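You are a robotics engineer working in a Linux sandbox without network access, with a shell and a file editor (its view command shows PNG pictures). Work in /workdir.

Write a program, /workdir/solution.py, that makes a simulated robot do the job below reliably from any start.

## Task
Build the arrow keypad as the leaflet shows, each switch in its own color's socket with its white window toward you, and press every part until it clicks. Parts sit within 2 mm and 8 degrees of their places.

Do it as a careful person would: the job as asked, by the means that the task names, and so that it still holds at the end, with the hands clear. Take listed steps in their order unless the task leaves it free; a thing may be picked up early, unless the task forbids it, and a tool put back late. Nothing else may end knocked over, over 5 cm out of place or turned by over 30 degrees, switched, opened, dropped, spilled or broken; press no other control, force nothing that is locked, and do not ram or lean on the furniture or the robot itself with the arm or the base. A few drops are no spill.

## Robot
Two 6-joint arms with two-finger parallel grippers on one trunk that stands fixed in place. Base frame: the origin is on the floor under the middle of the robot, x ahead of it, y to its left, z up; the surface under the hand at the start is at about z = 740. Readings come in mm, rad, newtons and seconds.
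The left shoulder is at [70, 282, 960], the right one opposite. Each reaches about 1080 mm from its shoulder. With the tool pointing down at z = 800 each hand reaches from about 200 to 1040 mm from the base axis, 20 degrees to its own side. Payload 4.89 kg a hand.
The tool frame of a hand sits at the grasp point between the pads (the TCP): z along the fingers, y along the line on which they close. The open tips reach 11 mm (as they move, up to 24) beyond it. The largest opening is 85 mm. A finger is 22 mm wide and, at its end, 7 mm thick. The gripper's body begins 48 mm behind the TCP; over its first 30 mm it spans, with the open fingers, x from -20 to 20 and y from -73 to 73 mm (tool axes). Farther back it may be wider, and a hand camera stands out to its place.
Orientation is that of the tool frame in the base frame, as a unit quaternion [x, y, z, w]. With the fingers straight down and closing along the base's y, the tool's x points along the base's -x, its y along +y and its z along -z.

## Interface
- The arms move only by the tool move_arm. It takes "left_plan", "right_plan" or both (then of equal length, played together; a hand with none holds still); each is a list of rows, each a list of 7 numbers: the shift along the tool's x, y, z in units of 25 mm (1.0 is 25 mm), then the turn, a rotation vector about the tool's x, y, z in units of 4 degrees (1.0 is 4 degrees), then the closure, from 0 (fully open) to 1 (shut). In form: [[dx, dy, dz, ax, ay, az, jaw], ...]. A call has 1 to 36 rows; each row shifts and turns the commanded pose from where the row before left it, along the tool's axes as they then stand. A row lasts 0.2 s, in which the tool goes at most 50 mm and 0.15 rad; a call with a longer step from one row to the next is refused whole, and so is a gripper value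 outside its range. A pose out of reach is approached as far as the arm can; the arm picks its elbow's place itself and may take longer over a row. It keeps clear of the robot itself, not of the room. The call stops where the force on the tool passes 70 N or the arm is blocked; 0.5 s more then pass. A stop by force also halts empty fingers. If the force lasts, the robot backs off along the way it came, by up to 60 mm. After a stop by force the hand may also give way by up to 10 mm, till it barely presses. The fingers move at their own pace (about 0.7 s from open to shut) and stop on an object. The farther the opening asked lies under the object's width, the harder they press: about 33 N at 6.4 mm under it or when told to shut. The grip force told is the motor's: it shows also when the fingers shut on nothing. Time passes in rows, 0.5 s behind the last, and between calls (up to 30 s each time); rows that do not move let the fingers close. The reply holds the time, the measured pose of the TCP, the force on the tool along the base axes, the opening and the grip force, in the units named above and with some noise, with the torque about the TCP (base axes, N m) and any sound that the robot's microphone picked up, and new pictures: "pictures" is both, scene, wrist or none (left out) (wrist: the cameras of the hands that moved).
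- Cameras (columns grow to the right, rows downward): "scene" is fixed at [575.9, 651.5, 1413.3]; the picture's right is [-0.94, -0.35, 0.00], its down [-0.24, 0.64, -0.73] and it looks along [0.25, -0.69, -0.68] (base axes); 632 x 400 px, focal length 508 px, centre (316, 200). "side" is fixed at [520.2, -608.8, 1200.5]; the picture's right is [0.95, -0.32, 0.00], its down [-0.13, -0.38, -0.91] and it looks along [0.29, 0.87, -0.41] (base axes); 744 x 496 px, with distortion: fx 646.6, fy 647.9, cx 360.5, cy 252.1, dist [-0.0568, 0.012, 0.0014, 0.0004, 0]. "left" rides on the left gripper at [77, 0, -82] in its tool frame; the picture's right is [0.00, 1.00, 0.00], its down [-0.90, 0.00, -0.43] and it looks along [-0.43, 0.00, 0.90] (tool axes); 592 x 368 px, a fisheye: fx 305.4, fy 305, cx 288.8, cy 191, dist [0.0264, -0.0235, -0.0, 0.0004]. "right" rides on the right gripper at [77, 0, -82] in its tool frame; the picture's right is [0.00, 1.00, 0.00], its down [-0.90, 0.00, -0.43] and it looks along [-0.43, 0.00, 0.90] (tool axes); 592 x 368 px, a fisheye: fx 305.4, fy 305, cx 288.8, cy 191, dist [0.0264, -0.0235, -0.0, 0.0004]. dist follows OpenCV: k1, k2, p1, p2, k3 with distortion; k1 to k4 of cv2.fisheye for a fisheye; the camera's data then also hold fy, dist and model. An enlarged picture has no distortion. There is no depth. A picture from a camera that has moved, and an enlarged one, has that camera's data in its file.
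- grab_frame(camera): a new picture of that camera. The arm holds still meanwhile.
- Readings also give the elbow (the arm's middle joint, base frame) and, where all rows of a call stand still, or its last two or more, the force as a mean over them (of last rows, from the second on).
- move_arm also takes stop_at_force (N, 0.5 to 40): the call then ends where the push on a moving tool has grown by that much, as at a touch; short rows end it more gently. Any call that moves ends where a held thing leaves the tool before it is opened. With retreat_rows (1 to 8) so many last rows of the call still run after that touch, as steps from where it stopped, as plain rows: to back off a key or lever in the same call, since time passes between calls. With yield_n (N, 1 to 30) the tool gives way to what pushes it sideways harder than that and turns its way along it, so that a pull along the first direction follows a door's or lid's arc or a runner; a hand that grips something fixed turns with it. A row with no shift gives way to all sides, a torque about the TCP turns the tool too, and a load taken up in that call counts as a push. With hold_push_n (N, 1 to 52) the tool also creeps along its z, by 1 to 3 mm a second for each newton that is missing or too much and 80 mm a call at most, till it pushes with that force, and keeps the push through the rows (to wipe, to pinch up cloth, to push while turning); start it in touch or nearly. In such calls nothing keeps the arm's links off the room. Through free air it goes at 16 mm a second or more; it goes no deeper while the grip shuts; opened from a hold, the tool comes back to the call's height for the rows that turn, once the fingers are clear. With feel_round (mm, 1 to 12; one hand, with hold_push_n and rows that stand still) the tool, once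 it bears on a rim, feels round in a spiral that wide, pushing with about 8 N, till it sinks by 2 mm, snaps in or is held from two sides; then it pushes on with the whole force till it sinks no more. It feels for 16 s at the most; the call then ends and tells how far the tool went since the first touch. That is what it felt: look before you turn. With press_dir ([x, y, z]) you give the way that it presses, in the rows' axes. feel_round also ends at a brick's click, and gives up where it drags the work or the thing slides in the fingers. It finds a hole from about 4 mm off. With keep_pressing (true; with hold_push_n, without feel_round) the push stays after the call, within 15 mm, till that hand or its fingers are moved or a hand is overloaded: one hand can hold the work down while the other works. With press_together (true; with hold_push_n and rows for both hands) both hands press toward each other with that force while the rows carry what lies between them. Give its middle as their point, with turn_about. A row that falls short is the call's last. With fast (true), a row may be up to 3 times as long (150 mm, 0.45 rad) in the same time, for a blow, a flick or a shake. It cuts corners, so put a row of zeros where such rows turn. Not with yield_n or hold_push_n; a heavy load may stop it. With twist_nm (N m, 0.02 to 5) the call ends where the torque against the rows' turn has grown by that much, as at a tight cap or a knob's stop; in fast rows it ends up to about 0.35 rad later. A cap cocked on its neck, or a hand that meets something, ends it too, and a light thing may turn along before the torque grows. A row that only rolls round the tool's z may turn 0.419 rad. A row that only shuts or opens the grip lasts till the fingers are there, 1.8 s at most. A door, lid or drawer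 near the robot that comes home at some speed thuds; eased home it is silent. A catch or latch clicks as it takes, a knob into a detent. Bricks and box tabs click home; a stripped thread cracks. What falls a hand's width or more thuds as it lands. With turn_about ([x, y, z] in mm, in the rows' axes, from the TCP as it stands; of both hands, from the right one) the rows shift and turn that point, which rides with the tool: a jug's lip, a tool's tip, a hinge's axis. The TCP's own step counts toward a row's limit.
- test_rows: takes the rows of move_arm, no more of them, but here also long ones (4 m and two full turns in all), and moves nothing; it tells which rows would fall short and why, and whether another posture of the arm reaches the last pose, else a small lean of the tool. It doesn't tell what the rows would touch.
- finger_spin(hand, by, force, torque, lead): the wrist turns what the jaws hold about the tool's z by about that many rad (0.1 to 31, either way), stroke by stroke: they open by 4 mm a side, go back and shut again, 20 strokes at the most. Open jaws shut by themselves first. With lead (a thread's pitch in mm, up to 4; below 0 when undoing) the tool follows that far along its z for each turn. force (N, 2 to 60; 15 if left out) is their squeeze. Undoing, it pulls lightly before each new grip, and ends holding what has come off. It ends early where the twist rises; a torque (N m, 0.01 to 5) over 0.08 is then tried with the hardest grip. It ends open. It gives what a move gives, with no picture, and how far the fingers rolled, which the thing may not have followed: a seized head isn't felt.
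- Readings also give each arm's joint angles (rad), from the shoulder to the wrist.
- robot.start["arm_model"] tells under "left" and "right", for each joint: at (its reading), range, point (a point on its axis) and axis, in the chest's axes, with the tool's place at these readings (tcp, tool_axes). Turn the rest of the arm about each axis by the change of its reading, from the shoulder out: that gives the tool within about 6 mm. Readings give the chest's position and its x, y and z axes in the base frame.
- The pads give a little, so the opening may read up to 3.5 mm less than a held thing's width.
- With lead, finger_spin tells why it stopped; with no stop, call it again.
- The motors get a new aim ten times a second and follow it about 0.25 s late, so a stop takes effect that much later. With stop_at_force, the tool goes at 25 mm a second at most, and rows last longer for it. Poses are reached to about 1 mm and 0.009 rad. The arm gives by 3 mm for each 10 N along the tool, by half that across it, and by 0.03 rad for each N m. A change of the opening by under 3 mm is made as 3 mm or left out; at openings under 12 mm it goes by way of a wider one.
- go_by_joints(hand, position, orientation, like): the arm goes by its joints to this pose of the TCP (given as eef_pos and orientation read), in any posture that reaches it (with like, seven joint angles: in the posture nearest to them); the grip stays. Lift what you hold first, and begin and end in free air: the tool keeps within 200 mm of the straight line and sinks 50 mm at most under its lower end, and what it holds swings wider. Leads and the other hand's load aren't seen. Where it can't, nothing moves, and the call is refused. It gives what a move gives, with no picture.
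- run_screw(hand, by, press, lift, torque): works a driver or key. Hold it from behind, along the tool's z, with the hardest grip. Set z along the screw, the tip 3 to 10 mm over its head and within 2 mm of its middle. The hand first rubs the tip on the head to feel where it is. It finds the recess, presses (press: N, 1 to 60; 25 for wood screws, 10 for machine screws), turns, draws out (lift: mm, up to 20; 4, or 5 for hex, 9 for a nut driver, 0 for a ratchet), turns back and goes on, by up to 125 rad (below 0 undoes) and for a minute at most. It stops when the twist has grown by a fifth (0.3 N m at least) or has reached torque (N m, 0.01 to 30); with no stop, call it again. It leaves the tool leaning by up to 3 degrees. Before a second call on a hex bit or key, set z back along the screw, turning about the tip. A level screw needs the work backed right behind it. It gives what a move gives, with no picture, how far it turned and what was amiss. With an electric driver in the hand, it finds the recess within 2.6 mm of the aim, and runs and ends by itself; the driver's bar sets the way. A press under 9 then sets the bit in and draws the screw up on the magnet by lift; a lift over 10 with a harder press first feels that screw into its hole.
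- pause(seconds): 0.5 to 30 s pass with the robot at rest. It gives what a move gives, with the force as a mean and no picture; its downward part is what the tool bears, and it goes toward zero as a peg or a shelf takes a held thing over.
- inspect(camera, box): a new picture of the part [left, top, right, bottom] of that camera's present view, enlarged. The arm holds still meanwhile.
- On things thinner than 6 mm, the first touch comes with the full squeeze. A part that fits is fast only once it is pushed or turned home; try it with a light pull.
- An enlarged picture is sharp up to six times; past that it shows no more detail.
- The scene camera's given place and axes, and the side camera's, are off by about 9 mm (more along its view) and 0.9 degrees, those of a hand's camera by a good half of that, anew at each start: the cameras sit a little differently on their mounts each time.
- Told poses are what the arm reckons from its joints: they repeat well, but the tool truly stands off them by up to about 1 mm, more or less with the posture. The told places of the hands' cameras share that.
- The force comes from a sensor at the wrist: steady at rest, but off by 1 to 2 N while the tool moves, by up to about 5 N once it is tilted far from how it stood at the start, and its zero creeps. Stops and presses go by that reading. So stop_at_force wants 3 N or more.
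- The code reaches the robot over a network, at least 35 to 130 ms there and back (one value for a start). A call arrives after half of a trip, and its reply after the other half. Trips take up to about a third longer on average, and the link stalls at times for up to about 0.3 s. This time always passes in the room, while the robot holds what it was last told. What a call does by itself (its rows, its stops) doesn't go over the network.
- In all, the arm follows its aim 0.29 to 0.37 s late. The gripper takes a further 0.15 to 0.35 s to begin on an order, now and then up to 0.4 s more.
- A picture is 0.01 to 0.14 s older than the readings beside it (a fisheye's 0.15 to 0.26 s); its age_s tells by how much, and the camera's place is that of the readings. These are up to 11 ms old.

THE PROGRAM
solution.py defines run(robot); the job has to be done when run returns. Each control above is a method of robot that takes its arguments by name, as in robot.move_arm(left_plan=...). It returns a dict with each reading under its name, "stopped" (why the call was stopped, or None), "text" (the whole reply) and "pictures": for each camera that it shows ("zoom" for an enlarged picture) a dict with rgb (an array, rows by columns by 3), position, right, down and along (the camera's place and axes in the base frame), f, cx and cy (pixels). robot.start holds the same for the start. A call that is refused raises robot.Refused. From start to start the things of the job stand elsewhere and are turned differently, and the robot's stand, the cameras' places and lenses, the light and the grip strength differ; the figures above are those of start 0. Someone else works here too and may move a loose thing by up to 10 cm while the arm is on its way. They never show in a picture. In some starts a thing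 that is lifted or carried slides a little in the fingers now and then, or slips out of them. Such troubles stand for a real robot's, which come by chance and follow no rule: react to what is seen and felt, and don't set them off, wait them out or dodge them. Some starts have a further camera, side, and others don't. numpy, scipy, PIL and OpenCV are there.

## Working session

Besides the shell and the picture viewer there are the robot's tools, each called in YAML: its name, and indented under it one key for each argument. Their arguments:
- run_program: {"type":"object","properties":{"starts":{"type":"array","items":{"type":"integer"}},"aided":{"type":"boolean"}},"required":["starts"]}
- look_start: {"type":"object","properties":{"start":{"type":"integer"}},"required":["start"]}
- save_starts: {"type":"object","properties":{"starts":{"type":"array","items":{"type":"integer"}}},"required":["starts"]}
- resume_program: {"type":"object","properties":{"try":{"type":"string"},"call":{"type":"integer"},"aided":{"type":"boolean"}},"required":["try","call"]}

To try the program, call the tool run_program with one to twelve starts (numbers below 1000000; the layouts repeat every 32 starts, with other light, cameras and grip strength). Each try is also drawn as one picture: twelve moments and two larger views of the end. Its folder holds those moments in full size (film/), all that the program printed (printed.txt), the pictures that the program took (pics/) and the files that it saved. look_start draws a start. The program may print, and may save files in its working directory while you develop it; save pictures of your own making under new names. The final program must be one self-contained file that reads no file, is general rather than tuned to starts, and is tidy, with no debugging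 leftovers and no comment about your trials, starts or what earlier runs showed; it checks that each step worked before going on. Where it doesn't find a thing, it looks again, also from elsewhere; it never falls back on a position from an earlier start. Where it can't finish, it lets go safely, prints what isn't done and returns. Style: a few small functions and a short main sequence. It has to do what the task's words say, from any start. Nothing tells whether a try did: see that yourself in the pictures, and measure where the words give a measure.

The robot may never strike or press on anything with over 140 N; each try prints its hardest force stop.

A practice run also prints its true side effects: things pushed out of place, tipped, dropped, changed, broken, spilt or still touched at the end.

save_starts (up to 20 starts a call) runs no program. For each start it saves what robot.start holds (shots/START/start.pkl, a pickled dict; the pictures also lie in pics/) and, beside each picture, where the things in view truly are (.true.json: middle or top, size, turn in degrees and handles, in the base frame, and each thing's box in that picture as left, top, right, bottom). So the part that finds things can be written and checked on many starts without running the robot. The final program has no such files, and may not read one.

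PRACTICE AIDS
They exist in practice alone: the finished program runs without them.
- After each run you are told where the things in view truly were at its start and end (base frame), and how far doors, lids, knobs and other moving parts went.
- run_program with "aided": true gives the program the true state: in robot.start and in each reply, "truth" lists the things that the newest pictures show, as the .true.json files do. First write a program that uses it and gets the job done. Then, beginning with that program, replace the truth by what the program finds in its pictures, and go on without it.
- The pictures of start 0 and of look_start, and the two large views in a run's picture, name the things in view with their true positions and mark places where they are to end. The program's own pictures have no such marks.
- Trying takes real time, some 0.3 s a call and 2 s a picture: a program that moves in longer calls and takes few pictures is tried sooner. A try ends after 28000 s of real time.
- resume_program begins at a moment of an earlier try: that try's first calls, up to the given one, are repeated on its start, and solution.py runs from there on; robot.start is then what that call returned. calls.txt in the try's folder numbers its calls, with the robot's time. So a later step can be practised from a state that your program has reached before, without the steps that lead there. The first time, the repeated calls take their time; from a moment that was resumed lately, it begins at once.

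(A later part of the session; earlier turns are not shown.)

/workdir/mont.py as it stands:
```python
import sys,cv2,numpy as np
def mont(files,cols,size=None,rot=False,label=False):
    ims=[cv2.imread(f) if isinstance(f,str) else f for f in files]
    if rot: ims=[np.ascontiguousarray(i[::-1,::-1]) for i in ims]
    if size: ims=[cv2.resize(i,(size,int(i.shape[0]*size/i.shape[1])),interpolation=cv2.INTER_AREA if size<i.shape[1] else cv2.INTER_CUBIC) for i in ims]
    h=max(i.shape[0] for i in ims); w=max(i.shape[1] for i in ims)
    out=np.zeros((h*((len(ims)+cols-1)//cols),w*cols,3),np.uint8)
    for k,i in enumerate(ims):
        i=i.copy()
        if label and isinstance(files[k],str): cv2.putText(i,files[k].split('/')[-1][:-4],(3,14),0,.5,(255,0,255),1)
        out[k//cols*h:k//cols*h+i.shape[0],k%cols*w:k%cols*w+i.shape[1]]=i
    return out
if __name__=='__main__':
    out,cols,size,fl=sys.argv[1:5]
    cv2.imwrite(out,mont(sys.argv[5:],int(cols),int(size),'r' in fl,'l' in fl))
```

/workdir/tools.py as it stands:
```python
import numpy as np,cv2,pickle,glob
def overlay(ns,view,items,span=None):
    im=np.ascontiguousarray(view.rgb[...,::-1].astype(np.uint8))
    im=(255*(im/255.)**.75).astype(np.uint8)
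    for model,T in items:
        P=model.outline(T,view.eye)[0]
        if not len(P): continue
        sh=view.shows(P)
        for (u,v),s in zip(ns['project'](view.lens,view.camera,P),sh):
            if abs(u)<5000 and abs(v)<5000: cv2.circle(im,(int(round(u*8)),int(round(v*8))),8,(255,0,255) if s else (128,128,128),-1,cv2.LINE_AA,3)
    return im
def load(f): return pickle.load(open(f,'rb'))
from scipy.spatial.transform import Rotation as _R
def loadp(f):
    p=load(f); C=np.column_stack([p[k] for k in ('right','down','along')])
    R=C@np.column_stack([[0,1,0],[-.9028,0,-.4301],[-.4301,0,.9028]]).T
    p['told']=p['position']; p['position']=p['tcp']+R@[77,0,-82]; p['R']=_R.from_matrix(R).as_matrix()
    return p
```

```bash
cd /workdir && cat src/f_bench.py dev.py m_s.py
```

```text
# ---------------------------------------------------------------- the bench

class Unfinished(Exception):
    """The job can't go on."""


def solid(*pieces):
    return Model([("rough", corners) for corners in pieces], spacing=1000)


TABLE_TOP = solid(box(-500, 2000, -1500, 1500, 0, TABLE))
BOARD = Model([("teal", box(-120, 120, -220, 220, -0.1, 0)), ("rough", box(-121, 121, -221, 221, -12, -0.1))], spacing=6)
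SWITCH_RACK = solid(box(-67, -38, 98, 214, -1, 6))
NEIGHBOURS = solid(box(-125, 135, -700, -228, -10, 1), box(-90, 90, -330, -234, 0, 66), box(-80, 50, -600, -330, 0, 100),
                   box(-150, 75, 319, 750, -10, 1), box(103, 400, 222, 800, -10, 6), box(110, 400, 234, 800, 0, 85),
                   box(125, 400, 310, 800, 0, 380))
LEAFLET = solid(np.vstack([box(0, 200, -900, 222, -1, 10), box(180, 200, -900, 222, -1, 270)]))
LEAN_OF_VIEWS = 35, 48, 22


class Bench:
    """What is known of the table, and the moves that keep clear of it."""

    def __init__(self, robot):
        self.hands = [Hand(robot, side) for side in ("left", "right")]
        self.case, self.parts = make_case(), make_parts()
        self.mat = self.leaflet = self.busy = None
        self.dismissed = []

    def fixtures(self):
        if self.mat is None:
            return []
        return [(BOARD, self.mat), (SWITCH_RACK, self.mat), (NEIGHBOURS, self.mat), (LEAFLET, self.leaflet)]

    def things(self, but=None):
        """The (model, pose) of all that stands on the table."""
        loose = [part for part in [self.case] + self.parts if part.pose is not None and not part.done]
        return self.fixtures() + [(part.model, part.pose) for part in loose if part is not but]

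    def room(self, points, radii=0.0, but=None):
        """The least distance of the balls from all things."""
        least = (points[:, 2] - radii).min() - TABLE
        for model, T in self.things(but):
            near = np.linalg.norm(points - apply(T, model.centre), axis=1) - radii < model.radius + least
            if near.any():
                least = min(least, (model.distance(T, points[near]) - (radii + 0 * near)[near]).min())
        return least

    def fits(self, hand, poses, opening, but=None, margin=0.0):
        """Whether the hand reaches the poses without touching anything."""
        return (all(hand.stretch(T) < 1 for T in poses)
                and all(self.room(*hand.balls(T, opening), but) > margin for T in poses))

    def nearest_hand(self, place):
        return min(self.hands, key=lambda hand: np.linalg.norm(hand.shoulder - place) - 60 * (hand is self.busy))

    def park(self, hand):
        self.lift_over(hand, shift(380, 560 * np.sign(hand.shoulder[1]), 1060) @ DOWN)

    def travel(self, hand, goal, load=None, below=0.0, step=45.0):
        """Takes the hand to a pose in free air, once the other is out of the way. below: how low its load hangs."""
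        if hand is not self.busy:
            self.park(self.hands[hand is self.hands[0]])
            self.busy = hand
        return self.lift_over(hand, goal, load, below, step)

    def lift_over(self, hand, goal, load=None, below=0.0, step=45.0):
        """Goes up, across and down, by the lowest way that is clear."""
        opening = max(hand.opening, 85.2 * (1 - hand.jaw))

        def room(T):
            return self.room(*hand.balls(T, opening), load) if hand.stretch(T) < 1.02 else -100

        def raised(T, height, back):
            return shift(-back, 0, max(height - T[2, 3], 0)) @ T

        enough, ways = min(room(hand.aim), room(goal), 12) - 1, []
        for height, back in itertools.product(MAT + 70 + below + np.array([0, 35, 80, 140, 220]), (0, 80)):
            stops = [hand.aim, raised(hand.aim, height, 0), raised(hand.aim, height, back), raised(goal, height, back),
                     raised(goal, height, 0), goal]
            poses = [T for a, b in zip(stops, stops[1:]) if max(apart(a, b)) > 0.01 for T in hand.path(a, b, step)]
            ways.append((poses, min(map(room, poses), default=enough)))
            if ways[-1][1] >= enough:
                break
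        poses, least = best_of(ways)
        return least > -3 and hand.play(poses + [goal] * 3)

    def viewpoints(self, hand, target, distance, but):
        """Tool poses from which the camera sees the target, each with its line of sight and a cost."""
        for lean, heading, further in itertools.product(LEAN_OF_VIEWS, range(0, 360, 30), (0, 50)):
            T = turn(Z, heading) @ turn(Y, CAMERA_LEAN - lean) @ DOWN
            sight = (T @ CAMERA)[:3, 2]
            T = shift(*target - (distance + further) * sight - (T @ CAMERA)[:3, 3]) @ T
            if self.fits(hand, [T], 70, margin=10):
                hidden = self.room(target - np.outer(np.arange(10, 120, 5), sight), but=but) < 0
                yield T, sight, 0.6 * abs(lean - LEAN_OF_VIEWS[0]) + 0.2 * further + 40 * hidden

    def look(self, hand, target, radius, count=2, distance=165, but=None):
        """Enlarged views of the target from well separated directions."""
        options, sights, views = list(self.viewpoints(hand, target, distance, but)), [], []
        hand.open_to(70)
        while options and len(views) < count:
            costs = [cost + 0.06 * abs(hand.roll(T) - hand.roll(hand.aim)) - min([50] + [angle(sight, s) for s in sights])
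                     for T, sight, cost in options]
            T, sight, _ = options.pop(int(np.argmin(costs)))
            if self.travel(hand, T):
                sights.append(sight)
                views.append(hand.picture(target, radius))
        return views

    def survey(self, attempt):
        """Whole pictures of the table from above; each further attempt looks from other places."""
        views, heading = [], (0, 90, -90)[attempt % 3]
        for hand in sorted(self.hands, key=lambda hand: hand is not self.busy):
            for x in (490, 770) if heading == 0 else (500, 790):
                side = np.sign(hand.shoulder[1])
                y = {0: 190, 90: 260, -90: 60}[heading] * side
                hand.open_to(85.2)
                if self.travel(hand, shift(x, y, 1040) @ turn(Z, -side * heading) @ DOWN):
                    views.append(hand.picture())
        if not views:
            raise Unfinished("the hands can't get over the table")
        return views

    def find_fixtures(self, views):
        """Finds the mat and the foot of the leaflet. Returns whether the mat was seen."""
        rim = [(side * 120, y, side, 0) for side in (-1, 1) for y in range(-200, 201, 50)]
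        rim += [(x, side * 220, 0, side) for side in (-1, 1) for x in range(-100, 101, 25)]
        probes = [("teal", sign, x - 3 * sign * u, y - 3 * sign * v) for x, y, u, v in rim for sign in (1, -1)]
        mat, score = match(views, MAT, probes, range(-6, 7, 2), 3)
        if score < 0.25:
            return False
        self.mat = refine(views, BOARD, mat, (8, 6, 4), ((10, 10, 0.01), (0.01, 0.01, 3)))[0]
        x, y, _ = np.moveaxis(apply(inv(self.mat), PLAN), -1, 0)
        probes = [("white", sign, 4 * sign, y) for y in range(-180, 181, 20) for sign in (1, -1)]
        self.leaflet = match(views, TABLE, probes, range(-8, 9), 2, (x > 124) & (x < 230) & (abs(y) < 3))[0]
        return True

    def spot_case(self, views):
        """The case's rough pose in survey pictures, or None."""
        probes = [(colour, 4, *place) for colour, place in SOCKETS.items()]
        probes += [("white", 0.25, *place) for place in ((-78, 0), (-35, 0), (-35, -38), (-40, 40), (40, 10), (75, 8),
                                                         (60, -38), (42, 40))]
        for view in views:
            view.blockers += self.fixtures()[2:]
        T, score = match(views, MAT + 17, probes, range(0, 360, 5), 5)
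        return T if score > 0.15 else None

    def measure_case(self, hand, guess, calibrate=False):
        """Fits the case to close views, and with calibrate the camera's mount too. Returns whether that worked."""
        self.case.pose = guess
        views = self.look(hand, guess[:3, 3], 95, 4 if calibrate else 2, 200, self.case)
        for x, y in ((0, 0), (10, 0), (-10, 0), (0, 10), (0, -10)) if len(views) > 1 + calibrate else ():
            for view in views:
                view.camera = view.tool @ CAMERA @ hand.mount
            T, found = refine(views, self.case.model, shift(x, y) @ guess, (12, 9, 7, 5, 4, 3, 2, 1.2, 0.9, 0.9),
                              calibrate=calibrate)
            LOG("case", hand.side, ps(T), round(found, 2), ps(inv(views[0].tool @ CAMERA) @ views[0].camera))
            if found > 0.6:
                self.case.pose, hand.mount = T, inv(views[0].tool @ CAMERA) @ views[0].camera
                return True
        return False

    def find_case(self, calibrate=False):
        """Looks for the case, and with calibrate measures on it how both cameras sit."""
        for attempt in range(4):
            views = self.survey(attempt)
            guess = self.spot_case(views) if self.mat is not None or self.find_fixtures(views) else None
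            if guess is not None:
                first = self.nearest_hand(guess[:3, 3])
                others = [hand for hand in self.hands if calibrate and hand is not first]
                if self.measure_case(first, guess, calibrate) and all(
                        self.measure_case(hand, self.case.pose, True) for hand in others):
                    return
        raise Unfinished("the case was not found")

    def identify(self, place, wanted):
        """Looks closely at a place and notes the pose of the one of the wanted parts that lies there, if any."""
        radius = max(part.model.radius for part in wanted) + 14
        views, hand = [], self.nearest_hand(place)
        for count in (2, 4):
            views = self.look(hand, place, radius, count)
            if not views:
                break
            for view in views:
                view.blockers += [(part.model, part.pose) for part in self.parts if part.pose is not None and not part.done]
            (T, part), score = best_of(((T, part), score) for part in wanted for T, score in [recognise(views, part, place)])
            LOG("seen", part.name, round(score, 2), apply(T, part.model.centre).round(1), "tilt", round(tilt_of(T), 1))
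            if score > (0.72 if count == 2 else 0.62):
                spin = np.degrees(np.arctan2(-T[2, 0], T[2, 1])) if tilt_of(T) > 3 else -yaw_of(T)
                part.pose = T @ turn(Z, spin * part.round)
                return part
            if score < 0.35:
                break
        return None

    def find_parts(self, attempt=0):
        """Surveys the table: forgets the parts that have gone and identifies those that are new."""
        views = self.survey(attempt)
        self.find_fixtures(views)
        for view in views:
            view.blockers += self.fixtures()[2:] + [(self.case.model, shift(z=2) @ self.case.pose)]
        loose = [part for part in self.parts if not part.done]
        places = blobs(views, {part.colours[0] for part in loose})
        for part in loose:
            if part.pose is not None and not any(self.explains(part, *blob) for blob in places):
                part.pose = None
        for place, colour in sorted(places, key=lambda blob: (blob[1] == "black", blob[0][1] * self.busy.shoulder[1] * -1)):
            wanted = [part for part in loose if part.pose is None and colour in [part.colours[0], "black"]]
            known = any(self.explains(part, place, colour) for part in loose if part.pose is not None)
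            if wanted and not known:
                self.identify(place, wanted)

    @staticmethod
    def explains(part, place, colour):
        colours = {*part.model.colours, "black"} | ({"yellow", "red"} if "orange" in part.colours else set())
        return colour in colours and part.model.distance(part.pose, place[None])[0] < 8
import glob as _g
for _f in sorted(_g.glob('/workdir/src/[a-y]_*.py')): exec(compile(open(_f).read(),_f,'exec'))
import sys; sys.path.insert(0,'/workdir')
from tools import overlay,load
from mont import mont
import pickle,glob,time
def ps(T):
    g=gap(np.eye(4),T); return str(np.round(g[:3],2))+str(np.round(np.degrees(g[3:]),2))
def LOG(*a): print(*a)
exec(open('dev.py').read())
class R: pass
ims=[]
for s in (1,3,8,12,20,22):
    D=load(f'runs/013_start{s}/survey.pkl'); r=R(); r.start=load(f'shots/{s}/start.pkl'); b=Bench(r); t0=time.time()
    V=[View(p,tool,np.eye(4),[(FINGER,tool@turn(Z,a)@shift(0,42.6,tip_of(85.2))) for a in (0,180)]) for p,tool,side,tr in D]
    TR={(t['name'],tuple(t['centre'])):t for d in D for t in d[3]}
    ok=b.find_fixtures(V); C=b.spot_case(V); c=[t for t in TR.values() if 'case' in t['name']][0]
    print(s,ps(b.mat),'leaflet',ps(inv(b.mat)@b.leaflet),'case',(C[:2,3]-c['centre'][:2]).round(),round((yaw_of(C)-c['yaw']+180)%360-180),'%.1f'%(time.time()-t0))
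    for v in V: v.blockers+=[(b.case.model,shift(z=2)@C)]
    B=blobs(V,['red','green','blue','yellow','purple','black']); used=set()
    for t in TR.values():
        if any(w in t['name'] for w in ('key sw','keycap','knob','module')):
            near=[i for i,(p,c) in enumerate(B) if np.linalg.norm(p[:2]-t['centre'][:2])<(25 if 'module' in t['name'] else 15)]; used|=set(near)
            if len(near)!=1: print('   ',t['name'],[(B[i][1],(B[i][0]-t['centre'])[:2].round().tolist()) for i in near])
    print('   extra',[(c,apply(inv(b.mat),p)[:2].round().tolist()) for i,(p,c) in enumerate(B) if i not in used],'%.1f'%(time.time()-t0))
    if s in (3,12):
        for v in V[1::2]:
            im=v.rgb[...,::-1].astype(np.uint8).copy()
            for m,T in b.fixtures():
                for q in apply(T,Model(m.pieces,4).edges[:,:3]):
                    u=project(v.lens,v.camera,q)
                    if abs(u).max()<1000: cv2.circle(im,(int(u[0]),int(u[1])),0,(255,0,255),-1)
            ims.append(im[::-1,::-1])
cv2.imwrite('v/a.png',mont([np.ascontiguousarray(i) for i in ims],2,900))
```

```bash
cd /workdir && cat exp2.py; echo ------; cat exp3.py; echo -----; cat tools.py mont.py; ls shots | head -50; ls runs
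```

```text
exec(open('/workdir/dev.py').read())
import re
MT=load('/workdir/mounts.pkl'); START=28
def run(robot):
    H={s:Hand(robot,s) for s in ('left','right')}
    for s in H: H[s].mount=MT[START,s]
    truth={}
    for t in robot.start['truth']: truth[t['name'],tuple(t['centre'])]=t
    c=[t for t in truth.values() if t['name']=='keypad case'][0]
    pieces=case_pieces(); CM=Model(pieces,1.5); C=shift(*c['centre'][:2],770)@turn(Z,c['yaw'])
    def lookpose(P,dist,yaw,pitch):
        R=turn(Z,yaw)@turn(Y,pitch)@DOWN; Cm=R@CAMERA
        return shift(*(P-dist*Cm[:3,2]-Cm[:3,3]))@R
    def rep(h,tag,F=None):
        r=h.reply; txt=[l for l in r['text'].split('\n') if not l.startswith(('left','right','chest','time','truth'))]
        print(' ',tag,np.round(apply(inv(C if F is None else F),apply(h.pose,(0,0,tip_of(h.opening)))),1),'w',h.opening,'F',r[h.side+'_wrist_force'],'t',r['time'],' '.join(txt)[:260].replace('the force on the tool changed by as much as was asked; the commanded pose','F'))
    jobs=[('display',shift(*DISPLAY_AT,11),90,26,-2),('controller',shift(*CONTROLLER_AT,11),0,21,-1.5)]
    jobs+=[(k+' key switch',shift(*SOCKETS[k],0),a,15.6,-1.5) for k,a in (('red',0),('green',90))]
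    jobs+=[(k+' keycap',shift(*SOCKETS[k],7),a,18,1.2) for k,a in (('red',0),('green',90))]
    jobs+=[('knob',shift(*SHAFTS[0],3),0,20,5)]
    last=None
    for n,(name,seat,ax,w,tipz) in enumerate(jobs):
        t=[t for t in truth.values() if name in t['name']][0]; P=np.array(t['centre']); part=mk(t['name']); m=part.model
        h=H['left' if P[1]>0 else 'right']; o=H['right' if P[1]>0 else 'left']
        if h is not last: o.move(shift(*o.aim[:2,3],1000)@DOWN,shift(380,560*np.sign(o.shoulder[1]),1050)@DOWN)
        last=h; V=[]
        h.open_to(60)
        for yaw in (45,-45):
            h.move(lookpose(P,165,yaw,-10),rest=3); V.append(h.picture(P,m.radius+12))
        T,ok=recognise(V,part,P); print(name,h.side,ps(T),round(ok,2))
        Gs=[turn(Z,a+90-ax)@shift(z=tipz+tip_of(w))@DOWN for a in (0,180)]
        G=min(Gs,key=lambda G:max(abs(h.roll(T@G)),abs(h.roll(C@seat@G))))
        if name=='knob': T=shift(*T[:3,3])@turn(Z,yaw_of(C)); G=min(Gs,key=lambda G:abs(h.roll(T@G)))
        T=shift(*T[:3,3])@turn(Z,yaw_of(T))
        h.open_to(w+10); h.move(shift(z=35)@T@G,rest=3)
        v=h.picture(apply(T,m.centre),m.radius+12); T2,ok=refine([v],m,T,(2,1.2,.7,.5),trust=(.5,.5),slack=.01); print('  hover',gap(T,T2)[:3].round(2),round(ok,2)); T=T2
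        h.move(T@G,step=15,rest=3); rep(h,'down',T)
        h.open_to(w+2); h.play([h.aim]*3); rep(h,'near',T)
        h.open_to(0); h.play([h.aim]*5); rep(h,'grip',T); held=inv(h.pose)@T
        h.move(shift(z=60)@h.aim,step=20); h.move(shift(z=20)@C@seat@inv(held),rest=3)
        v=h.picture(apply(C@seat,(0,0,10)),55); pickle.dump((dict(v.lens),v.tool,h.mount,h.opening,v.tool@held,C),open(f'case_{name}.pkl','wb'))
        T2,ok=refine([v],m,v.tool@held,(2,1.2,.7,.5,.5),trust=(1,3),slack=.01); print('  held',ps(inv(v.tool@held)@T2),round(ok,2)); 
        v.blockers=[(m,T2),(Model([('x',box(-12,12,s*w/2,s*(w/2+15),-60,25)) for s in (-1,1)]),v.tool)]
        C2,ok=refine([v],CM,C,(3,2,1.2,.7,.5,.5),trust=(1,1),slack=.01); print('  case',np.round(gap(C,C2)[:3],2),round(ok,2)); C=C2
        off=shift(*[(1.2,0),(0,1.2),(-.85,.85),(.85,-.85)][n%4])
        h.move(shift(z=9.5)@C@seat@off@inv(held),step=10,rest=2); rep(h,'start',C@seat@shift(z=tipz))
        h.play([h.aim]*2,hold_push_n=20,feel_round=3); h.aim=h.pose; rep(h,'feel',C@seat@shift(z=tipz))
        h.open_to(w+6); h.play([h.aim]*4); h.move(shift(z=30)@h.aim,step=15)
        h.open_to(0); top=m.corners[:,2].max() if name!='controller' else 2.6
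        Pp=C@seat@G; Pp[:3,3]=apply(C@seat,(0,0,top+tip_of(0)))
        h.move(shift(z=8)@Pp,step=10,rest=2)
        if n%2: h.move(shift(z=-14)@Pp,step=2,stop_at_force=26); rep(h,f'press',C@seat@shift(z=top))
        else: h.play([h.aim]*8,hold_push_n=32); h.aim=h.pose; rep(h,f'hold',C@seat@shift(z=top))
        h.move(shift(z=40)@Pp,step=15); h.open_to(60)
        h.move(lookpose(apply(C@seat,(0,0,0)),170,0,-20),rest=3); v=h.picture(apply(C@seat,m.centre),55)
        v.blockers=[(m,C@seat)]; C,_=refine([v],CM,C,trust=(1,1),slack=.01); v.blockers=[]
        T,ok=refine([v],m,C@seat,(4,3,2,1.2,.7,.5),trust=((.1,.1,5),2),slack=.01); print('  end',ps(inv(C@seat)@T),round(ok,2))
        pieces+=[(c,apply(inv(C)@T,q)) for c,q in m.pieces]; CM=Model(pieces,1.5)
------
exec(open('/workdir/dev.py').read())
def run(robot):
    H={s:Hand(robot,s) for s in ('left','right')}; out=[]
    for side,other in (('left','right'),('right','left')):
        h,o=H[side],H[other]; sg=np.sign(h.shoulder[1])
        o.move(shift(380,-560*sg,1060)@DOWN)
        for x in (490,770):
            h.move(shift(x,190*sg,1040)@DOWN,rest=3); r=robot.grab_frame(camera=side); p=r['pictures'][side]
            tool=told_camera(p)@inv(CAMERA); tool[:3,3]=h.pose[:3,3]
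            out.append((dict(p),tool,side,r['truth']))
    pickle.dump(out,open('survey.pkl','wb'))
-----
import numpy as np,cv2,pickle,glob
def overlay(ns,view,items,span=None):
    im=np.ascontiguousarray(view.rgb[...,::-1].astype(np.uint8))
    im=(255*(im/255.)**.75).astype(np.uint8)
    for model,T in items:
        P=model.outline(T,view.eye)[0]
        if not len(P): continue
        sh=view.shows(P)
        for (u,v),s in zip(ns['project'](view.lens,view.camera,P),sh):
            if abs(u)<5000 and abs(v)<5000: cv2.circle(im,(int(round(u*8)),int(round(v*8))),8,(255,0,255) if s else (128,128,128),-1,cv2.LINE_AA,3)
    return im
def load(f): return pickle.load(open(f,'rb'))
from scipy.spatial.transform import Rotation as _R
def loadp(f):
    p=load(f); C=np.column_stack([p[k] for k in ('right','down','along')])
    R=C@np.column_stack([[0,1,0],[-.9028,0,-.4301],[-.4301,0,.9028]]).T
    p['told']=p['position']; p['position']=p['tcp']+R@[77,0,-82]; p['R']=_R.from_matrix(R).as_matrix()
    return p
import sys,cv2,numpy as np
def mont(files,cols,size=None,rot=False,label=False):
    ims=[cv2.imread(f) if isinstance(f,str) else f for f in files]
    if rot: ims=[np.ascontiguousarray(i[::-1,::-1]) for i in ims]
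    if size: ims=[cv2.resize(i,(size,int(i.shape[0]*size/i.shape[1])),interpolation=cv2.INTER_AREA if size<i.shape[1] else cv2.INTER_CUBIC) for i in ims]
    h=max(i.shape[0] for i in ims); w=max(i.shape[1] for i in ims)
    out=np.zeros((h*((len(ims)+cols-1)//cols),w*cols,3),np.uint8)
    for k,i in enumerate(ims):
        i=i.copy()
        if label and isinstance(files[k],str): cv2.putText(i,files[k].split('/')[-1][:-4],(3,14),0,.5,(255,0,255),1)
        out[k//cols*h:k//cols*h+i.shape[0],k%cols*w:k%cols*w+i.shape[1]]=i
    return out
if __name__=='__main__':
    out,cols,size,fl=sys.argv[1:5]
    cv2.imwrite(out,mont(sys.argv[5:],int(cols),int(size),'r' in fl,'l' in fl))
0
1
10
11
12
13
14
15
16
17
18
19
2
20
21
22
23
24
25
26
27
28
29
3
30
31
4
5
6
7
8
9
003_start0
004_start0
005_start4
006_start0
007_start0
008_start0
009_start5
010_start0
010_start11
010_start17
010_start28
011_start28
012_start28
013_start1
013_start12
013_start20
013_start22
013_start3
013_start8
```

View /workdir/start0/pics/000_scene.png

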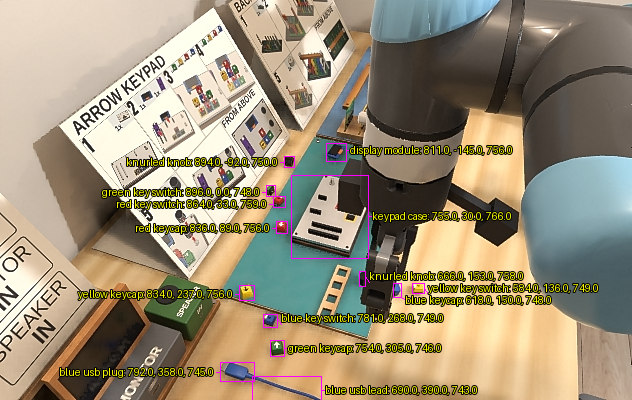

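View /workdir/v/a.png

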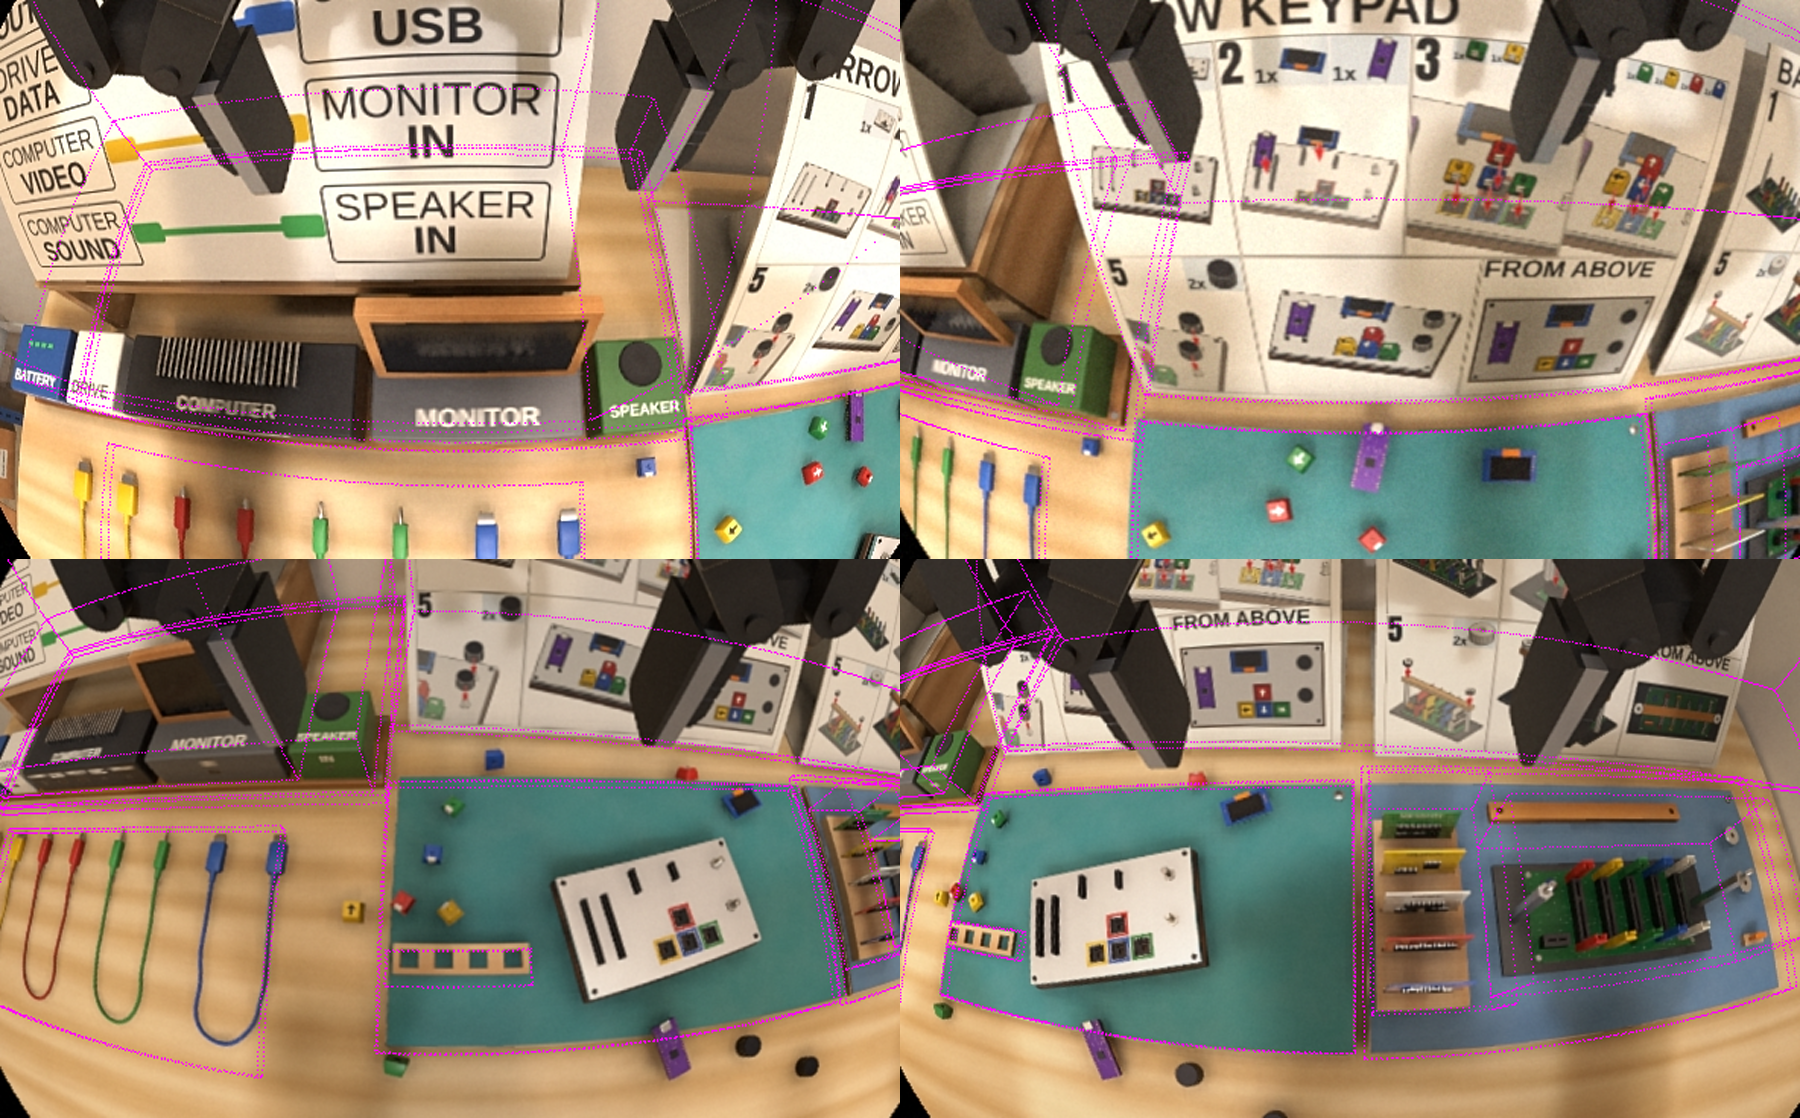

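```bash
cd /workdir && python3 - <<'E'
import json,glob,numpy as np
for s in range(32):
    T={}
    for f in glob.glob(f'shots/{s}/**/*.true.json',recursive=True):
        d=json.load(open(f)); d=d if isinstance(d,list) else d.get('things',d)
        for t in d: T[t['name'],tuple(t['centre'])]=t
    m=[t for t in T.values() if 'mat' in t['name']]; c=[t for t in T.values() if 'keypad case' in t['name']]; r=[t for t in T.values() if 'rack' in t['name'] or 'holder' in t['name'] or 'strip' in t['name']]
    if s==0: print(sorted({t['name'] for t in T.values()})); print(c[0])
    print(s,[(t['centre'],t.get('yaw'),t.get('tilt')) for t in c],[(t['name'],t['centre']) for t in m+r][:3])
E
```

```text
['blue key switch', 'blue keycap', 'blue usb lead', 'blue usb plug', 'display module', 'green key switch', 'green keycap', 'keypad case', 'knurled knob', 'purple controller module', 'red key switch', 'red keycap', 'yellow key switch', 'yellow keycap']
{'name': 'keypad case', 'centre': [755.0, 30.0, 766.0], 'size': [172.0, 104.0, 33.0], 'yaw': -90.0, 'tilt': 0, 'foot_top_z': [750.0, 783.0], 'box': [33, 198, 143, 269]}
0 [([755.0, 30.0, 766.0], -90.0, 0)] []
1 [([805.0, -20.0, 766.0], -90.0, 0)] []
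2 [([786.0, -42.0, 766.0], -15.0, 0)] []
3 [([480.0, -214.0, 764.0], -24.0, 5)] []
4 [([605.0, -1.0, 762.0], 71.0, 5)] []
5 [([795.0, -52.0, 766.0], 93.0, 0)] []
6 [([836.0, -60.0, 766.0], 162.0, 0)] []
7 [([723.0, -59.0, 766.0], -88.0, 0)] []
8 [([893.0, 73.0, 766.0], 1.0, 0)] []
9 [([705.0, -20.0, 766.0], -90.0, 0)] []
10 [([805.0, -70.0, 766.0], -90.0, 0)] []
11 [([705.0, -220.0, 766.0], -90.0, 0)] []
12 [([785.0, 23.0, 766.0], -78.0, 0)] []
13 [([797.0, -17.0, 766.0], 123.0, 0)] []
14 [([684.0, -76.0, 764.0], -43.0, 5)] []
15 [([805.0, 30.0, 766.0], -90.0, 0)] []
16 [([805.0, -70.0, 766.0], -90.0, 0)] []
17 [([679.0, 22.0, 766.0], -92.0, 0)] []
18 [([755.0, -20.0, 766.0], -90.0, 0)] []
19 [([649.0, -87.0, 765.0], -17.0, 2)] []
20 [([855.0, -20.0, 766.0], -90.0, 0)] []
21 [([664.0, 6.0, 765.0], 164.0, 1)] []
22 [([644.0, 63.0, 762.0], 88.0, 7)] []
23 [([791.0, 10.0, 766.0], 177.0, 0)] []
24 [([755.0, 80.0, 766.0], -90.0, 0)] []
25 [([805.0, 30.0, 766.0], -90.0, 0)] []
26 [([808.0, -96.0, 766.0], 89.0, 0)] []
27 [([735.0, -72.0, 766.0], -172.0, 0)] []
28 [([605.0, -20.0, 766.0], -90.0, 0)] []
29 [([755.0, 30.0, 766.0], -90.0, 0)] []
30 [([755.0, -20.0, 766.0], -90.0, 0)] []
31 [([805.0, -70.0, 766.0], -90.0, 0)] []
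```

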